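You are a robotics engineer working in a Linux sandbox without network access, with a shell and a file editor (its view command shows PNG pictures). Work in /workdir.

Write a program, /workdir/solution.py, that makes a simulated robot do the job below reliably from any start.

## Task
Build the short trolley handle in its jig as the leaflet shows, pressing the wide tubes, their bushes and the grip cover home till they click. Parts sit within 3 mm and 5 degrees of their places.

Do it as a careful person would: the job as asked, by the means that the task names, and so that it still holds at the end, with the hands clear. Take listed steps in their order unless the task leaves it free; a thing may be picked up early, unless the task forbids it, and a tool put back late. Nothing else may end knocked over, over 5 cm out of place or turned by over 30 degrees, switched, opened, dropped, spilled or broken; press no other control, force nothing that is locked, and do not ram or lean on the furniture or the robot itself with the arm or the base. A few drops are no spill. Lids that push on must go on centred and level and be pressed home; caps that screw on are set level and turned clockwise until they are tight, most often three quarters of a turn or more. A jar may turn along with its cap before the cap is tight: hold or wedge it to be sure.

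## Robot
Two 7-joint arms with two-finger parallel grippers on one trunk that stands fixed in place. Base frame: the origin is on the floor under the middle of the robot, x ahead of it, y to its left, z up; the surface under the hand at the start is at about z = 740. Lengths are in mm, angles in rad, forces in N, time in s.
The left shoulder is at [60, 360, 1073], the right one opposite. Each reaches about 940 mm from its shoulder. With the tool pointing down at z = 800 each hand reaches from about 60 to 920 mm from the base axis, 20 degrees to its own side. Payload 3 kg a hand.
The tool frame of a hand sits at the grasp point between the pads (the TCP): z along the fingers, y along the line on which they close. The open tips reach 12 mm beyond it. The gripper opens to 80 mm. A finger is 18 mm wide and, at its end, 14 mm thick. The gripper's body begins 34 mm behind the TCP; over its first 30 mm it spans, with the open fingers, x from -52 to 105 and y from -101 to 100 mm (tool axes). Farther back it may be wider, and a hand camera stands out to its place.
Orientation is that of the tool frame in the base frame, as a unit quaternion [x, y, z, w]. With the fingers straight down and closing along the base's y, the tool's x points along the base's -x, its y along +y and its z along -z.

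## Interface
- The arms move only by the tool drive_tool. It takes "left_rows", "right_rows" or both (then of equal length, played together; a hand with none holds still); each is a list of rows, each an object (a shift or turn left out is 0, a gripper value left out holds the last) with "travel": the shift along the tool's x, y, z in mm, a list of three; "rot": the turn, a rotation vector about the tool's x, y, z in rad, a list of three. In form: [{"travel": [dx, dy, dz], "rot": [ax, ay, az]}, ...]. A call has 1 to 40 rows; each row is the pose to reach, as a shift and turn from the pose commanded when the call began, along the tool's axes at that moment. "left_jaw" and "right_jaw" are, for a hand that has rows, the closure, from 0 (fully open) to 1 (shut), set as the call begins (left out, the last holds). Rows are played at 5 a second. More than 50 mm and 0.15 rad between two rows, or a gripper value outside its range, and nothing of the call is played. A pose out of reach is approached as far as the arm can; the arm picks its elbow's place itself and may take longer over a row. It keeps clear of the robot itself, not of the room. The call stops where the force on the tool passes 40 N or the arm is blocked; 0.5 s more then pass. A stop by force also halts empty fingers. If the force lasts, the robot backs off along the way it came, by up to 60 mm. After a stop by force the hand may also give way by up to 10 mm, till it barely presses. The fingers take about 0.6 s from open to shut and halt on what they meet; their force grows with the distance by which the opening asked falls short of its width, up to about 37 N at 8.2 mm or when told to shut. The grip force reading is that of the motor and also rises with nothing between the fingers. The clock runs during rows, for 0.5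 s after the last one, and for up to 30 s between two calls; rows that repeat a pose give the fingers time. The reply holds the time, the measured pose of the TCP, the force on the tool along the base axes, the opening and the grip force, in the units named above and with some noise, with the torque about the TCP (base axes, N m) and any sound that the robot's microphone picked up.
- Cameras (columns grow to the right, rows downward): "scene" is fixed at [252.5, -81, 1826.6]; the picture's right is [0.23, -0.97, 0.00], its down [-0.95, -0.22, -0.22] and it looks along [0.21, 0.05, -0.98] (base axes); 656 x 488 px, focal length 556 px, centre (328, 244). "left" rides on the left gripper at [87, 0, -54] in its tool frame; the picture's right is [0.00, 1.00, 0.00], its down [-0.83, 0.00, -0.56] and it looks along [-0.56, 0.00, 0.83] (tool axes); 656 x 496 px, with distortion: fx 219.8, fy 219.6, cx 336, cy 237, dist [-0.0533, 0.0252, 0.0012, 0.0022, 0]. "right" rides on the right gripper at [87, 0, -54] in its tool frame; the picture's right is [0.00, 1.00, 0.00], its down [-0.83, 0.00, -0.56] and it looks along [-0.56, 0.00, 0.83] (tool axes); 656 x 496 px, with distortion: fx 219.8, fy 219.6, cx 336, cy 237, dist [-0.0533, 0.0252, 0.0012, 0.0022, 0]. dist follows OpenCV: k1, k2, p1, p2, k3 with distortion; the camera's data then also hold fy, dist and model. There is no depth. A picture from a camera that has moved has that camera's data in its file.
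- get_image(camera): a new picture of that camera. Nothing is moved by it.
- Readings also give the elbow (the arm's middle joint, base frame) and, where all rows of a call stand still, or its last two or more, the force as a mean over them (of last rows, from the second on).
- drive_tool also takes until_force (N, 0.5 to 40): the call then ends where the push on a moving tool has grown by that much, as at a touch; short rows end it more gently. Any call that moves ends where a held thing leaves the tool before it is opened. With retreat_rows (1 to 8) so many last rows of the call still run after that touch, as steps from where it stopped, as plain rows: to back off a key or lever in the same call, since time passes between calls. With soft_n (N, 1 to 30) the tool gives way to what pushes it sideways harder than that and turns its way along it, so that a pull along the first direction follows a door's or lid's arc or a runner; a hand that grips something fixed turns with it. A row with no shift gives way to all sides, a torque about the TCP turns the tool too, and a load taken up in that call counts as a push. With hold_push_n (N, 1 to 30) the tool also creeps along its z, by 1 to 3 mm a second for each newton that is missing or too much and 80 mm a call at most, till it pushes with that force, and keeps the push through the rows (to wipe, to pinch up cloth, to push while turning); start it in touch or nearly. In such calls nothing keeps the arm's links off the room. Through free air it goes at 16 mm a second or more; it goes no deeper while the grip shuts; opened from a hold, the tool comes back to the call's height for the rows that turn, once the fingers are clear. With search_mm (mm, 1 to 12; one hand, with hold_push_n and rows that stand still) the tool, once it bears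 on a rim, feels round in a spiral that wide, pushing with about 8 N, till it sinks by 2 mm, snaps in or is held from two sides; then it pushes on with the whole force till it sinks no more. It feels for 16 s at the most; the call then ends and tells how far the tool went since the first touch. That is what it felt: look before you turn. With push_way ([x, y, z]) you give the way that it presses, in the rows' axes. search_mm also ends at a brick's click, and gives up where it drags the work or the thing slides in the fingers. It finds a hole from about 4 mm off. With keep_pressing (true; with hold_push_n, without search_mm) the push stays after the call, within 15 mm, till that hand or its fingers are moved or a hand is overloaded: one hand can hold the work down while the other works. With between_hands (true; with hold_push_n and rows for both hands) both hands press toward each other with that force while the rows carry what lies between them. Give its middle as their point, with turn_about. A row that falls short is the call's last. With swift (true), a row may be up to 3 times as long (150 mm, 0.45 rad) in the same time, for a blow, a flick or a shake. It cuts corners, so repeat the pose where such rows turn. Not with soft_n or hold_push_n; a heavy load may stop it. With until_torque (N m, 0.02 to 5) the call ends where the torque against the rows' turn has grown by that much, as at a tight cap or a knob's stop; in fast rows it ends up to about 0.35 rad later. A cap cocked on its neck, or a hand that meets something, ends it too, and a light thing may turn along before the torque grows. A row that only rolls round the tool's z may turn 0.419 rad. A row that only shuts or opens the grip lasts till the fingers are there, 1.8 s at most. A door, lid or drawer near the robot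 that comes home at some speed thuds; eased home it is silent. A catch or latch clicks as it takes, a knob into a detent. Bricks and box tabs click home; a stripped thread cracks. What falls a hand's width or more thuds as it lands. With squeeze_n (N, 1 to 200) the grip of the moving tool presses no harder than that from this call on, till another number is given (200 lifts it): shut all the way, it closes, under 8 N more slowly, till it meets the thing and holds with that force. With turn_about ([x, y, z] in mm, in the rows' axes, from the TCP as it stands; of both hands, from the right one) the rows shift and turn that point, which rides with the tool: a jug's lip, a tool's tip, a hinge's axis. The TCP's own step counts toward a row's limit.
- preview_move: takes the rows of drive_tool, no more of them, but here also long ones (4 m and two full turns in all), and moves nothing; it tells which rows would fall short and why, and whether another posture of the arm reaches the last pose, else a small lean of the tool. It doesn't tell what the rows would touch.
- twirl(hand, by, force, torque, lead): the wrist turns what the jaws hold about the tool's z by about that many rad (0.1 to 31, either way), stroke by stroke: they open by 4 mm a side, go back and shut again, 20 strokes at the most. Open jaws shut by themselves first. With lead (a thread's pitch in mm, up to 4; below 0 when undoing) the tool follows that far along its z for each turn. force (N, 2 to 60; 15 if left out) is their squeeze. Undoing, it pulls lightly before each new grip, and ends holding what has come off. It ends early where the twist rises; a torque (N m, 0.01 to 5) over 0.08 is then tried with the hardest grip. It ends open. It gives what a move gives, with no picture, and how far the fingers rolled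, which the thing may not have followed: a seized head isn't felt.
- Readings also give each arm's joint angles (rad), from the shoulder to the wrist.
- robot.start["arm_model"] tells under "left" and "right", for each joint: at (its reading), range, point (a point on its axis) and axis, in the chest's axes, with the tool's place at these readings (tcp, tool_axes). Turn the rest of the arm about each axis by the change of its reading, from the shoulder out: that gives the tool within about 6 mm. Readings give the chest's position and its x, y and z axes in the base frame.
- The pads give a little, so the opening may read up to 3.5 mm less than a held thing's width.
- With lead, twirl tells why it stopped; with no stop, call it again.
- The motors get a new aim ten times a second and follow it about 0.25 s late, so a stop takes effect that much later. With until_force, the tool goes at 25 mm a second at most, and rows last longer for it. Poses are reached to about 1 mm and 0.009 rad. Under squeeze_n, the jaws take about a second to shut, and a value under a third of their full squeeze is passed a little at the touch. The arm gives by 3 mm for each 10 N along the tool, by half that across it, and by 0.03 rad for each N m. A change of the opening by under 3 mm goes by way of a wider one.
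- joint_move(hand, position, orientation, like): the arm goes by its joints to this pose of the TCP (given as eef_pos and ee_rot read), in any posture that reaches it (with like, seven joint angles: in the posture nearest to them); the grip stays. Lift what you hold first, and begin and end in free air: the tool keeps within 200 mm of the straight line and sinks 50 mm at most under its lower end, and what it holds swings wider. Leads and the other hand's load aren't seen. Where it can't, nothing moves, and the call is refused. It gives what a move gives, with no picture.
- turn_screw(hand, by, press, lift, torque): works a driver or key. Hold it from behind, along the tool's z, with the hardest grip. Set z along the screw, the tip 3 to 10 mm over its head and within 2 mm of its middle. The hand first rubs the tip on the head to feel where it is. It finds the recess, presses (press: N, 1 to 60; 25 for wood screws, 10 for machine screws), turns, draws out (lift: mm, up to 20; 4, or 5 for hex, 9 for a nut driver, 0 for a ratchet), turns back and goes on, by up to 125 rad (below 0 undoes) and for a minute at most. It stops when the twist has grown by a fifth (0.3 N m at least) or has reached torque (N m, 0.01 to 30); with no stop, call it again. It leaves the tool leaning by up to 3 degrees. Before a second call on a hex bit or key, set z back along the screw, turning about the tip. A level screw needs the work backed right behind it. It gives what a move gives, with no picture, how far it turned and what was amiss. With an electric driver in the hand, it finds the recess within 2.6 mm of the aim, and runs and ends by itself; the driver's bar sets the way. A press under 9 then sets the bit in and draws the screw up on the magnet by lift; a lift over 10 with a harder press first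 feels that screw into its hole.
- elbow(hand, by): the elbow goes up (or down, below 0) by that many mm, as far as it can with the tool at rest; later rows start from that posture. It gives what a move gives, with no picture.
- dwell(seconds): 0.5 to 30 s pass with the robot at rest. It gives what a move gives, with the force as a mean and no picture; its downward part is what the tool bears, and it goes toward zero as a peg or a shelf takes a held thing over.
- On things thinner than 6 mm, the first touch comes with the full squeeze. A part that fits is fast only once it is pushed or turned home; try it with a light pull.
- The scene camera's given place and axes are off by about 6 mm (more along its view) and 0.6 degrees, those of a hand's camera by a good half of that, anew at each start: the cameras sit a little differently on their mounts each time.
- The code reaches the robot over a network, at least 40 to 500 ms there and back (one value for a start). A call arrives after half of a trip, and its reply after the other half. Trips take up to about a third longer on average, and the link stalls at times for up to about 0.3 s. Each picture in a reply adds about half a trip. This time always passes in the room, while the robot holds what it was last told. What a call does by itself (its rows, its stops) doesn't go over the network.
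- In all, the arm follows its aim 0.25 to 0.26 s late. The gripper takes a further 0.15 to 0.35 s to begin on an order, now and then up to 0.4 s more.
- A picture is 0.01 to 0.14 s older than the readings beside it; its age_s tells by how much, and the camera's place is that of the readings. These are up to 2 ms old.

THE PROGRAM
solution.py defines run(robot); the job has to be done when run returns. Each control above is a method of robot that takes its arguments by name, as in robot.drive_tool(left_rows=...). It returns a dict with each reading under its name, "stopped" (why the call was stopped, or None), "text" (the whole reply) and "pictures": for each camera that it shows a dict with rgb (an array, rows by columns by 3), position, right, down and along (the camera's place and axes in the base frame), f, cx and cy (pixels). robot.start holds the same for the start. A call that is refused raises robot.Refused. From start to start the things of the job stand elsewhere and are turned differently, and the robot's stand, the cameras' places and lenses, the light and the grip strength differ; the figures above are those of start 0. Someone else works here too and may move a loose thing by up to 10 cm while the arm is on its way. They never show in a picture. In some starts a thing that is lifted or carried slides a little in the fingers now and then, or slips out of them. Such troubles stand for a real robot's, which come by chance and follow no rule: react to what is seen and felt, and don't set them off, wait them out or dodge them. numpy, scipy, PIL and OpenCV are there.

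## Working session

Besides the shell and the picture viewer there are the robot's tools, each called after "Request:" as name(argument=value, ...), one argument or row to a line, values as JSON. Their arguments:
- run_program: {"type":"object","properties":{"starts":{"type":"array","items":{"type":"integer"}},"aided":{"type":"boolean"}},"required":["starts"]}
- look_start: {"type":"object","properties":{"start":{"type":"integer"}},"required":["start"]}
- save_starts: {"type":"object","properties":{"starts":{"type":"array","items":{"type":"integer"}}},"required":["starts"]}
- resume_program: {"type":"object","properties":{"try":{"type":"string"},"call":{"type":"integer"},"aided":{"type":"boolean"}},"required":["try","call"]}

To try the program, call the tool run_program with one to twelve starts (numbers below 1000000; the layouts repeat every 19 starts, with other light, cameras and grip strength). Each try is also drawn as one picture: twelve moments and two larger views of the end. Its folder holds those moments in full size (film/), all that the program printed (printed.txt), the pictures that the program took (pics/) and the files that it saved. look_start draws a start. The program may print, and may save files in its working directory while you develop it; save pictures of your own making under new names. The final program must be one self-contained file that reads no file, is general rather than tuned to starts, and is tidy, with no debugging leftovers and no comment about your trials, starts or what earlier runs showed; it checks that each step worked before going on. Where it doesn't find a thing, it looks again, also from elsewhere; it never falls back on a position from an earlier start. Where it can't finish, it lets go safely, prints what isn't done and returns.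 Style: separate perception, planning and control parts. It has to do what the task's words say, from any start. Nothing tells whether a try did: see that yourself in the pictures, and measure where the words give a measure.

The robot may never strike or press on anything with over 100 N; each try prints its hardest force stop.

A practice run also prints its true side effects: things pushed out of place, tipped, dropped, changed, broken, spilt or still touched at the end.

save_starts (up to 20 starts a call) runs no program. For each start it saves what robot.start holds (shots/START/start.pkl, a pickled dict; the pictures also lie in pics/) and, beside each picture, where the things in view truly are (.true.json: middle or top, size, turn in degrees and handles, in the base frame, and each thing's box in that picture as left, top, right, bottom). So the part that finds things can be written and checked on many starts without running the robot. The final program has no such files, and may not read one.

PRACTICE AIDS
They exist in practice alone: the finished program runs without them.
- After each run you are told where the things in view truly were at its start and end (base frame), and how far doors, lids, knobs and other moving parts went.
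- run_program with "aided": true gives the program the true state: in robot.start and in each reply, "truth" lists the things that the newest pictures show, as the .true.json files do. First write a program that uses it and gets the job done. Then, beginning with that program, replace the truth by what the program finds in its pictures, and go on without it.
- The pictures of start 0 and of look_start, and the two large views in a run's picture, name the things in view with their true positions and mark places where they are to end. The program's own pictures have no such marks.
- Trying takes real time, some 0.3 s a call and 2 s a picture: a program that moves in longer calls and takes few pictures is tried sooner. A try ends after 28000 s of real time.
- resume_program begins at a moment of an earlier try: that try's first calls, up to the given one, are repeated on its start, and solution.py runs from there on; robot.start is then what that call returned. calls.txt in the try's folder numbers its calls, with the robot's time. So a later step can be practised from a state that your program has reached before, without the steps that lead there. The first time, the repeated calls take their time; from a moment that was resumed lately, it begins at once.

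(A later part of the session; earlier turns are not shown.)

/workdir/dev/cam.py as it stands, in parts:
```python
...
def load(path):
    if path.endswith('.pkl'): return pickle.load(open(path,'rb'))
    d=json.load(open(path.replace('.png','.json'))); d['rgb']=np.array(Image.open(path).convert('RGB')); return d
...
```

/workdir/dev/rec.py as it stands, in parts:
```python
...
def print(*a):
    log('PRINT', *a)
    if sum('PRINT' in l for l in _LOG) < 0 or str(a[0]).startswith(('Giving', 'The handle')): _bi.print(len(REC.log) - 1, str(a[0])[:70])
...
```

```bash
cd /workdir; cat src/70_task.py
```

```text
# ======================================================================
# Control: the job
# ======================================================================

PROBES = [0.6 * k ** 0.5 * np.array([np.cos(2.4 * k), np.sin(2.4 * k)]) for k in range(18)]


class Builder:
    """Builds the handle, one checked move after the other."""

    def __init__(self, robot):
        self.world = World()
        self.hands = left, right = [Hand(robot, side) for side in ("left", "right")]
        left.other, right.other = right, left
        self.wander = 60 * X        # by how much a renewed scan is shifted

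    # ---- moving about and looking ----

    def terrain(self):
        return Terrain(self.world, floor=self.world.floor)

    def park(self, hand):
        """Takes the hand out of the way, and the arm back into its usual posture."""
        if length(hand.tool[:3, 3] - hand.home[:3, 3]) > 60:
            with suppress(OutOfReach):
                hand.travel(route(hand, self.terrain(), hand.home))
        if hand.twisted or length(hand.tool[:3, 3] - hand.home[:3, 3]) > 60:
            with suppress(OutOfReach):
                hand.move(at_height(hand.aim, hand.home[2, 3]))
            hand.swing(hand.home)

    def go(self, hand, goal):
        """Takes the hand to the goal, or as near above it as is clear."""
        self.park(hand.other)
        try:
            hand.travel(route(hand, self.terrain(), goal))
        except OutOfReach:
            hand.failures.append(goal)
            self.park(hand)
            raise

    def nearer_hand(self, place):
        return min(self.hands, key=lambda hand: length(hand.arm.shoulder - place) + 0.2 * length(hand.tool[:3, 3] - place))

    def look(self, hand):
        view = hand.look()
        self.world.audit(view, hand.held() + hand.other.held())
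        return view

    def look_round(self, hand, target, distance, count, taken=()):
        views = []
        if hand.twisted:
            self.park(hand)
        for tool in outlooks(hand, self.terrain(), target, distance, count, taken):
            with suppress(OutOfReach):
                self.go(hand, tool)
                views.append(self.look(hand))
        return views

    def scan(self, hand, shift_by=(0, 0, 0)):
        """Views of this hand's side of the table."""
        middle = self.world.jig.centre + shift_by
        return [view for ahead, aside, count in ((0, 0, 4), (200, 80, 2), (70, 330, 3))
                for view in self.look_round(hand, middle + [ahead, aside * hand.arm.outward, 0], 350, count)]

    def survey(self):
        """Finds the jig, calibrates the cameras on it, and takes stock of the table."""
        world, views = self.world, []
        for aside, hand in itertools.product((100, 350), self.hands):
            if not world.jig:
                self.go(hand, aimed((600, aside * hand.arm.outward, 1030), -20 * DEG * hand.arm.outward, -10 * DEG))
                views.append(hand.look())
                world.find_jig(views)
        if not world.jig:
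            raise Trouble("the jig is not to be seen")
        log('jig', world.jig)  # DEV
        for _ in range(2):
            supposed = world.jig.centre
            views += [view for hand in self.hands for view in self.scan(hand)]
            world.find_jig(views)
            if length(world.jig.centre - supposed) < 100:
                break
        for reaches in ((24, 16, 10, 6), (12, 9, 5, 2.5, 1.5)):
            calibrate(self.hands, views, [world.jig], [], reaches)
        log('cal', world.jig, *[untwist(inverse(h.given_mount) @ h.mount) * [1, 1, 1, 57.3, 57.3, 57.3] for h in self.hands])  # DEV
        world.take_stock(views)
        views += [view for hand in self.hands[::-1] for view in self.look_round(hand, world.jig.centre, 160, 4)]
        marks = [thing for thing in world.things() if thing.level and not thing.shape.round]
        calibrate(self.hands, views, marks, world.things(), reaches=(4, 2.5, 1.5, 1.5))
        log('cal', world.jig, *[untwist(inverse(h.given_mount) @ h.mount) * [1, 1, 1, 57.3, 57.3, 57.3] for h in self.hands])  # DEV
        world.frame = world.jig.pose
        log('MOUNTS', [h.mount.round(6).tolist() for h in self.hands])  # DEV
        if world.incomplete:
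            self.hunt(world.finder(views, *WORK_AREA))

    def hunt(self, finder):
        """Takes a near look at whatever, in the finder's views, may be a missing part."""
        world = self.world
        for shape, _ in itertools.product(PARTS, range(3)):
            if world.missing(shape):
                guess = world.suspect(finder, shape)
                if guess.merit > 0.2:
                    world.review(guess, self.look_round(self.nearer_hand(guess.centre), guess.centre, 170, 4))

    def search(self, step):
        """Looks for the missing parts: round the places from which they went, and for the step's own everywhere."""
        world, seat = self.world, self.world.seated(step).centre
        for hand in self.hands:
            world.clues, hand.drops = world.clues + hand.drops, []
        while world.clues:
            place = np.array([*world.clues[-1][:2], TABLE])
            world.clues = [clue for clue in world.clues if length((clue - place)[:2]) > 30]
            if world.incomplete:
                views = self.look_round(self.nearer_hand(place), place, 280, 4)
                world.recheck(views, place)
                self.hunt(world.finder(views, place, (220, 220)))
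            if world.lacks(step) and not step.clicks and length((place - seat)[:2]) < 60:
                self.inspect(self.nearer_hand(seat), step, [])
        if world.lacks(step) and not world.parts(step.shape):
            self.wander = carry(turn(Z * 2.4), self.wander)
            self.hunt(world.finder([view for hand in self.hands for view in self.scan(hand, self.wander)], *WORK_AREA))
        if world.lacks(step) and not world.parts(step.shape):
            world.give_benefit(step.shape)
        world.doubts = []

    def inspect(self, hand, step, views):
        """Looks for the step's part in its seat, and notes what is there. True if it is home."""
        world, part = self.world, self.world.seated(step)
        world.built.append(part)
        try:
            for count in (2, 5):
                views += self.look_round(hand, part.centre, 170, count - len(views), [view.tool for view in views])
                if (rise := world.rise_of(part, views)) == 0:
                    break
        finally:
            world.built.pop()
        if rise == 0:
            world.built.append(part)
            world.measure_handle(views)
        elif rise and rise < step.entry - 3:
            world.loose.append(Thing(part.shape, shift(z=rise) @ part.pose, False))
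        return rise == 0

    # ---- handling parts ----

    def approach(self, plan):
        """Takes the fingers to the part, with ever nearer looks at it."""
        hand, part, expected = plan.hand, plan.thing, plan.thing.pose
        views = self.look_round(hand, part.centre, 190, 2 - part.level, [shift(z=40) @ part.pose @ plan.grasp])
        if views and not self.world.update(part, views):
            raise Trouble("the part is not where it was")
        hand.release(plan.opening)
        near = at_height(part.pose @ plan.grasp, part.skin(20)[:, 2].max() + 24)
        self.go(hand, near)
        if hand.move(near, 10, until_force=6):
            raise Trouble("the hand met something on its way down")
        if not self.world.update(part, [*views, self.look(hand)]):
            raise Trouble("the part is not where it was")
        goal = part.pose @ plan.grasp
        if length((goal - expected @ plan.grasp)[:3, 3]) > 4 or angle_between(part.pose, expected) > 6 * DEG:
            raise Trouble("the part lies otherwise than it seemed")
        hand.failures.append(goal)
        hand.move(at_height(goal, near[2, 3] - 6))
        if hand.move(goal, 4, until_force=5):
            raise Trouble("the fingers met something")
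        hand.settle(goal, (1.5, 0.5, 1))

    def shove(self, plan):
        hand, stroke = plan.hand, (plan.goal - plan.thing.pose)[:3, 3]
        self.approach(plan)
        self.world.lose(plan.thing, plan.thing.centre + stroke)
        if hand.move(shift(*stroke) @ hand.aim, 4, until_force=6):
            hand.move(shift(*-3 * stroke / length(stroke)) @ hand.aim)

    def pick(self, plan):
        hand, part = plan.hand, plan.thing
        self.approach(plan)
        self.world.loose.remove(part)
        self.world.hints += [part, Thing(part.shape, plan.goal, False)]
        if not hand.grip(part, plan):
            self.let_go(hand, plan.opening, part.centre)
            raise Trouble("the fingers did not get the part")
        hand.look(); log('GRIP', part.shape.name, hand.side, hand.grasp.round(5).tolist())  # DEV
        hand.failures.pop()

    def lift(self, plan):
        hand = plan.hand
        for (tool,), force in zip(ways_out(self.world, plan.thing, hand.aim[None]), (15, 5)):
            if hand.move(tool, 6, until_force=force):
                hand.failures.append(plan.thing.pose @ plan.grasp)
                self.let_go(hand, plan.opening, plan.thing.centre)
                raise Trouble("the part is caught")

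    def let_go(self, hand, opening, place):
        hand.release(opening)
        self.world.clues.append(place)

    def bring(self, plan):
        """Carries the part to above its goal and looks how it sits in the fingers."""
        hand = plan.hand
        self.go(hand, plan.goal @ hand.grasp)
        if not hand.rough:
            hand.grasp = measure_grasp(hand, [self.look(hand)])
        slide = length((hand.grasp - plan.grasp)[:3, 3])
        if slide > 3 or angle_between(hand.grasp, plan.grasp) > 4 * DEG:
            hand.rough |= bool(plan.step and plan.step.clicks and slide > LONGEST_SLIDE / 2)
            raise Trouble("the part has slid in the fingers")

    def set_down(self, plan):
        hand = plan.hand
        goal, doubt = plan.goal @ hand.grasp, 12 if hand.rough else 5
        if not hand.move(shift(z=doubt) @ goal, 5, until_force=3):
            hand.move(shift(z=-doubt) @ goal, 1.5, until_force=3)
        if hand.tool[2, 3] > goal[2, 3] + doubt:
            hand.failures.append(goal)
            raise Trouble("the place on the table is not free")
        self.let_go(hand, hand.width + SLACKS[-1], hand.held()[0].centre)

    def hand_over(self, plan):
        """One hand holds the part out, and the other takes it."""
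        giver, taker, relay = plan.hand, plan.relay.hand, plan.relay
        for hand in self.hands:
            self.park(hand)
        taker.release(relay.opening)
        giver.failures.append(plan.goal @ giver.grasp)
        try:
            giver.swing(plan.goal @ giver.grasp)
            views = [giver.look()]
            giver.grasp = measure_grasp(giver, views)
            taker.swing(plan.goal @ relay.grasp @ shift(z=-STAND_OFF))
            taker.move(giver.held()[0].pose @ relay.grasp @ shift(z=-50), 10, until_force=4)
            giver.grasp = measure_grasp(giver, [*views, taker.look()])
            part = giver.held()[0]
            if taker.move(part.pose @ relay.grasp @ shift(z=-35), 5, until_force=4) or taker.move(
                    part.pose @ relay.grasp, 3, until_force=4):
                raise Trouble("the hands met")
            taker.settle(part.pose @ relay.grasp, (1, 0.4, 1))
            if not taker.grip(part, relay):
                taker.release(relay.opening)
                raise Trouble("the other hand did not get the part")
            giver.release(giver.width + SLACKS[-1])
            giver.failures.pop()
        finally:
            for hand in sorted(self.hands, key=lambda hand: bool(hand.load)):
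                if length(giver.tool[:3, 3] - taker.tool[:3, 3]) < 200:
                    with suppress(OutOfReach):
                        hand.move(hand.aim @ shift(z=-STAND_OFF), 10)
                hand.swing(hand.home)

    def insert(self, plan):
        """Feels the part into its seat, presses it home and lets go. False if a click that was due did not come."""
        hand, step, seated = plan.hand, plan.step, self.world.seated(plan.step)
        end, clicks = carry(plan.goal, step.shape.centre)[2] - seated.centre[2], hand.clicks
        home, rim = shift(z=-end) @ plan.goal @ hand.grasp, step.entry

        def height():
            return hand.held()[0].centre[2] - seated.centre[2]

        def down():
            return height() < end + np.clip(step.entry / 3, 2.5, 4) + 2 * (hand.clicks > clicks)

        def lower(force):
            levels = [height()]
            while levels[-1] > end - 1.5:
                levels.append(levels[-1] - (4 if end + 8 < levels[-1] < step.entry - 4 else 1.5))
            hand.follow([shift(z=level - height()) @ hand.aim for level in levels], until_force=force, soft_n=2)

        hand.balks += 1
        if height() > rim and hand.move(shift(z=rim + 7) @ home, 5, until_force=4):
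            if height() > rim + LONGEST_SLIDE:
                raise Trouble("the part met something above its seat")
            rim = height()
        for offset in PROBES:
            if height() > rim and not hand.move(shift(*offset, rim + 4) @ home, 3, until_force=4):
                hand.settle(shift(*offset, rim + 4) @ home, 0.8)
            lower(3)
            rim = max(rim, height())
            for force in (6, 10):
                if not down() and height() < rim - 1:
                    lower(force)
            log('probe', offset[:2], 'height', height() - end, 'at', (hand.tool - home)[:2, 3], 'clicks', hand.clicks - clicks)  # DEV
            if down() or height() < min(LONGEST_SLIDE, step.entry - LONGEST_SLIDE):
                break
            hand.move(shift(z=rim + 4 - height()) @ hand.aim, 6)
        else:
            hand.failures.append(plan.goal @ hand.grasp)
            raise Trouble("the part does not go in")
        for force in (step.press, 2 * step.press) if step.press else ():
            hand.move(shift(z=-0.7 * force) @ hand.aim, 1.2, until_force=force)
            if hand.clicks > clicks or not step.clicks:
                break
        log('pressed', height() - end, 'clicks', hand.clicks - clicks)  # DEV
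        hand.release(hand.width + SLACKS[-1])
        return hand.clicks > clicks or not step.clicks

    def confirm(self, plan):
        """Backs away from the part that has been let go, and looks whether it is home."""
        hand, world = plan.hand, self.world
        world.clues.append(world.seated(plan.step).centre)
        terrain = Terrain(world.supposing(len(world.built) + 1, world.loose))
        hand.move(clear_over(hand, terrain, shift(z=40) @ hand.aim))
        if not self.inspect(hand, plan.step, [self.look(hand)]):
            raise Trouble("the part does not sit in its place")
        world.clues.pop()

    # ---- the steps ----

    def next_plan(self, step):
        world, hands = self.world, self.hands
        for hand in hands:
            for part in hand.held():
                if hand.balks > 2:
                    world.clues.append(part.centre)
                fit = part.shape is step.shape and not hand.rough and hand.balks <= 2
                return fit and plan_part(world, hands, part, hand) or plan_aside(world, hands, part, hand)
        rescues = (plan_rescue(world, hands, part) for part in world.loose if part.shape is not step.shape)
        return next(filter(None, rescues), None) or min(
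            (plan_part(world, hands, part) for part in world.candidates(step)), key=cost_of, default=None)

    def advance(self, step):
        """Makes one move toward the end of the step."""
        world, done = self.world, len(self.world.built)
        if not any(hand.load for hand in self.hands):
            self.search(step)
        if len(world.built) > done:
            return
        snapshot(self)  # DEV
        plan = self.next_plan(step)
        if not plan:
            for part in world.parts(step.shape):
                world.lose(part, part.centre)
            raise Trouble("the part is not to be found, or not to be got at")
        log('PLAN', plan.hand.side, plan.thing, 'cost', plan.cost, 'w', plan.width, plan.opening, plan.thing.pose @ plan.grasp, '->', 'seat' if plan.step else 'relay' if plan.relay else 'rough' if plan.rough else 'shove' if plan.shove else 'aside', plan.goal @ plan.grasp, plan.relay and plan.goal @ plan.relay.grasp)  # DEV
        if plan.shove:
            return self.shove(plan)
        in_seat = plan.step and world.in_seat(plan.thing, step, step.entry - 3)
        if not plan.hand.load:
            self.pick(plan)
            if not in_seat:
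                self.lift(plan)
        if plan.relay:
            return self.hand_over(plan)
        if not in_seat:
            self.bring(plan)
        if not plan.step:
            return self.set_down(plan)
        if self.insert(plan) or in_seat:
            return self.confirm(plan)
        world.loose.append(world.seated(step))
        raise Trouble("no click was heard")

    def build(self):
        self.survey()
        for done, step in enumerate(STEPS):
            for _ in range(ATTEMPTS):
                try:
                    self.advance(step)
                except Trouble as trouble:
                    print(f"{step.shape.name}: {trouble}")
                if len(self.world.built) > done:
                    break
            else:
                raise Trouble(f"the {step.shape.name} could not be fitted")

    def withdraw(self):
        """Puts down what is still held, and takes the hands away."""
        for hand, _ in itertools.product(self.hands, range(3)):
            with suppress(Trouble):
                for part in hand.held():
                    if plan := plan_aside(self.world, self.hands, part, hand):
                        self.bring(plan)
                        self.set_down(plan)
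                self.park(hand)


def run(robot):
    builder = Builder(robot)
    try:
        builder.build()
    except (Trouble, robot.Refused) as trouble:
        print(f"Giving up: {trouble}")
    builder.withdraw()
    left = [step.shape.name for step in STEPS[len(builder.world.built):]]
    print("Not fitted: " + ", ".join(left) if left else "The handle is built.")
```

```bash
cd /workdir; python - <<'E'
import pickle
r=pickle.load(open('runs/028_start113/rec.pkl','rb'))
for k in (73,74,75,76,77):
    n,kw,rep=r[k]
    print(k,n,{a:b for a,b in kw.items() if 'rows' not in a}); 
    rows=kw.get('left_rows'); print([ [round(x,1) for x in row['travel']] for row in rows])
    print(rep['text'][:900]); print()
E
sed -n 118,135p runs/028_start113/log.txt | cut -c1-220
```

```text
73 drive_tool {'until_force': 4}
[[-0.1, 0.1, 1.9], [-0.2, 0.1, 3.7], [-0.2, 0.1, 3.7]]
clock: 169.1
left_eef_pos: [585.7, 99.0, 777.5]
left_ee_rot: [0.708, 0.706, 0.003, -0.001]
left_ft_force: [0.9, 0.1, -1.5]
left_torque: [-0.03, 0.0, -0.01]
left_grip_width: 39.4
left_grasp_force: 41.5
left_joint angles: [0.363, 0.607, 0.091, 2.054, -0.122, 0.485, -1.026]
left_elbow: [288.6, 263.1, 1288.1]
right_eef_pos: [679.1, -601.2, 1131.1]
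right_ee_rot: [0.0, 1.0, 0.002, 0.002]
right_ft_force: [0.5, -0.3, 0.1]
right_torque: [0.0, 0.02, -0.01]
right_grip_width: 80.0
right_grasp_force: 0.1
right_joint angles: [0.103, 0.396, -0.595, 1.45, 0.229, 1.361, -0.503]
right_elbow: [248.4, -389.1, 1338.5]
left joints allow a turn about the tool's z of: [3.142, -3.84]
chest position: [0.1, -0.1, 1073.0]
chest axes: [[1.0, 0.0, 0.0], [0.0, 1.0, 0.0], [0.0, 0.0, 1.0]]

74 drive_tool {'until_force': 3, 'soft_n': 2}
[[0.0, 0.0, 0.0], [-0.0, -0.0, 1.5], [-0.0, -0.0, 3.0], [-0.0, -0.0, 4.5], [-0.0, -0.0, 6.0], [-0.0, -0.0, 7.5], [-0.0, -0.0, 9.0], [-0.0, -0.0, 10.5], [-0.0, -0.0, 12.0]]
clock: 171.0
left_eef_pos: [585.4, 99.3, 771.5]
left_ee_rot: [0.708, 0.706, 0.003, -0.001]
left_ft_force: [-0.8, -0.6, -0.5]
left_torque: [0.02, -0.01, 0.01]
left_grip_width: 39.4
left_grasp_force: 41.7
left_joint angles: [0.365, 0.621, 0.089, 2.051, -0.126, 0.475, -1.025]
left_elbow: [287.0, 264.3, 1281.1]
right_eef_pos: [679.1, -601.2, 1131.1]
right_ee_rot: [0.0, 1.0, 0.002, 0.002]
right_ft_force: [0.8, 0.4, -0.7]
right_torque: [0.01, -0.03, -0.02]
right_grip_width: 80.0
right_grasp_force: 0.1
right_joint angles: [0.103, 0.396, -0.595, 1.45, 0.229, 1.361, -0.503]
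right_elbow: [248.4, -389.1, 1338.5]
left joints allow a turn about the tool's z of: [3.142, -3.84]
chest position: [0.1, -0.1, 1073.0]
chest axes: [[1.0, 0.0, 0.0], [0.0, 1.0, 0.0], [0.0, 0.0, 1.0]]
stopped in row 7 (left hand): the force on the tool changed by as much as was asked; the commanded pose now lies on the row's li

75 drive_tool {'until_force': 6, 'soft_n': 2}
[[0.0, 0.0, 0.0], [-0.0, -0.0, 1.5], [-0.0, -0.0, 3.0], [-0.0, -0.0, 4.5], [-0.0, -0.0, 6.0]]
clock: 172.4
left_eef_pos: [585.2, 99.8, 768.4]
left_ee_rot: [0.708, 0.706, 0.002, -0.001]
left_ft_force: [0.7, -0.5, 0.6]
left_torque: [0.05, 0.06, 0.02]
left_grip_width: 39.4
left_grasp_force: 41.9
left_joint angles: [0.365, 0.627, 0.089, 2.049, -0.126, 0.471, -1.025]
left_elbow: [291.4, 262.1, 1282.3]
right_eef_pos: [679.1, -601.3, 1131.1]
right_ee_rot: [0.0, 1.0, 0.002, 0.002]
right_ft_force: [0.2, -0.3, 0.1]
right_torque: [0.02, 0.0, -0.03]
right_grip_width: 80.0
right_grasp_force: 0.1
right_joint angles: [0.103, 0.394, -0.595, 1.45, 0.229, 1.361, -0.503]
right_elbow: [248.4, -389.1, 1338.5]
left joints allow a turn about the tool's z of: [3.142, -3.84]
chest position: [0.1, -0.1, 1073.0]
chest axes: [[1.0, 0.0, 0.0], [0.0, 1.0, 0.0], [0.0, 0.0, 1.0]]
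stops so far: 1, the hardest at 40 N
stopped in row 5 (left hand): the force on the tool passed its limit at 40 N (the readings are f

76 drive_tool {'until_force': 8.0}
[[-0.0, -0.0, 1.1], [-0.0, -0.0, 2.2], [-0.0, -0.0, 3.4], [-0.0, -0.0, 4.5], [-0.0, -0.0, 5.6], [-0.0, -0.0, 5.6]]
clock: 174.1
left_eef_pos: [585.1, 99.9, 768.4]
left_ee_rot: [0.708, 0.706, 0.002, -0.001]
left_ft_force: [-0.3, 0.0, 1.4]
left_torque: [-0.03, -0.01, 0.02]
left_grip_width: 39.4
left_grasp_force: 42.3
left_joint angles: [0.363, 0.627, 0.089, 2.049, -0.127, 0.469, -1.025]
left_elbow: [295.6, 262.4, 1282.7]
right_eef_pos: [679.1, -601.2, 1131.1]
right_ee_rot: [0.0, 1.0, 0.002, 0.002]
right_ft_force: [-0.9, -0.5, -0.3]
right_torque: [-0.01, 0.04, -0.03]
right_grip_width: 80.0
right_grasp_force: 0.1
right_joint angles: [0.103, 0.396, -0.595, 1.45, 0.229, 1.361, -0.503]
right_elbow: [248.4, -389.1, 1338.5]
left joints allow a turn about the tool's z of: [3.142, -3.84]
chest position: [0.1, -0.1, 1073.0]
chest axes: [[1.0, 0.0, 0.0], [0.0, 1.0, 0.0], [0.0, 0.0, 1.0]]
stops so far: 1, the hardest at 40 N
stopped in row 5 (left hand): the force on the tool changed by as much as was asked; the c

77 drive_tool {'left_jaw': 0.38875000000000004}
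[[0.0, 0.0, 0.0]]
clock: 175.2
left_eef_pos: [583.7, 99.6, 768.2]
left_ee_rot: [0.708, 0.706, 0.002, -0.001]
left_ft_force: [-0.6, -0.6, -0.4]
left_mean force: [0.23, 0.21, 0.07]
left_torque: [-0.01, -0.03, 0.0]
left_grip_width: 49.4
left_grasp_force: 0.1
left_joint angles: [0.365, 0.625, 0.089, 2.054, -0.127, 0.468, -1.023]
left_elbow: [292.5, 264.4, 1282.9]
right_eef_pos: [679.1, -601.2, 1131.1]
right_ee_rot: [0.0, 1.0, 0.002, 0.002]
right_ft_force: [-0.7, 0.3, -0.5]
right_mean force: [0.18, -0.2, -0.04]
right_torque: [0.04, 0.01, 0.02]
right_grip_width: 80.0
right_grasp_force: 0.1
right_joint angles: [0.103, 0.396, -0.595, 1.45, 0.229, 1.361, -0.503]
right_elbow: [248.4, -389.1, 1338.5]
left joints allow a turn about the tool's z of: [3.142, -3.84]
chest position: [0.1, -0.1, 1073.0]
chest axes: [[1.0, 0.0, 0.0], [0.0, 1.0, 0.0], [0.0, 0.0, 1.0]]
stops so far: 1, the hardest at 40 N

  69    . 159s l 6 T([451.7 312.6 782.2] yaw -93.4 pitch -0.2 roll -0.2) e [-0.  -0.7 -0.2] F [-0.5 -0.2 -0.2] w 39.40 {'until_force': 15}  
  70    . 163s l 15 T([584.5  98.6 885.2] yaw -90.2 pitch -0.2 roll 0.2) e [-0.5 -1.  -1.2] F [-0.1  0.1 -1. ] w 39.40   
  71    . look left
  71 grasp 1.10  [0. 0. 0.]
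  72    . 168s l 22 T([584.8  99.9 781.5] yaw -90.2 pitch -0.3 roll 0.2) e [-0.2  0.3  1.1] F [-0.7  0.5 -0.9] w 39.40 {'until_force': 4}  
  73    . 169s l 3 T([585.7  99.  777.5] yaw -90.2 pitch -0.3 roll 0.2) e [ 0.7 -0.6  0.1] F [ 0.9  0.1 -1.5] w 39.40 {'until_force': 4}  
  74    . 171s l 9 T([585.4  99.3 771.5] yaw -90.2 pitch -0.3 roll 0.2) e [ 0.2 -0.1  6.1] F [-0.8 -0.6 -0.5] w 39.40 {'until_force': 3, 'soft_n': 2} stopped in row 7 (left hand): TOUCHch 
  75    . 172s l 5 T([585.2  99.8 768.4] yaw -90.2 pitch -0.2 roll 0.1) e [-0.2  0.5  2.9] F [ 0.7 -0.5  0.6] w 39.40 {'until_force': 6, 'soft_n': 2} stopped in row 5 (left hand): the force on the tool passed its limit a
  75 probe [0. 0.] height 0.00 at [0.24 0.24] clicks 0
  76    . 174s l 6 T([585.1  99.9 768.4] yaw -90.2 pitch -0.2 roll 0.1) e [-0.1  0.1  5.6] F [-0.3  0.   1.4] w 39.40 {'until_force': 8.0} stopped in row 5 (left hand): TOUCHch 
  76 pressed 0.00 clicks 0
  77    . 175s l 1 T([583.7  99.6 768.2] yaw -90.2 pitch -0.2 roll 0.1) e [-1.4 -0.3 -0.2] F [0.2 0.2 0.1] w 49.40 {'left_jaw': 0.39}  
  78    . 176s l 3 T([584.9 100.2 809.6] yaw -90.2 pitch -0.2 roll 0.1) e [0.2 0.4 1.3] F [0.9 0.2 0.1] w 49.40   
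  79    . look left
  80    . 179s l 6 T([544.2  28.9 866. ] yaw -60.0 pitch -0.3 roll 0.1) e [-0.8 -1.6 -1.1] F [-1.1  0.5  0.3] w 49.40   
  81    . look left
  81 confirm [0.86 0.58 0.55 0.49 0.53 0.48 0.37 0.29]
  81 frame T([584.5 100.1 740. ] yaw -90.0 pitch 0.0 roll 0.0)
```

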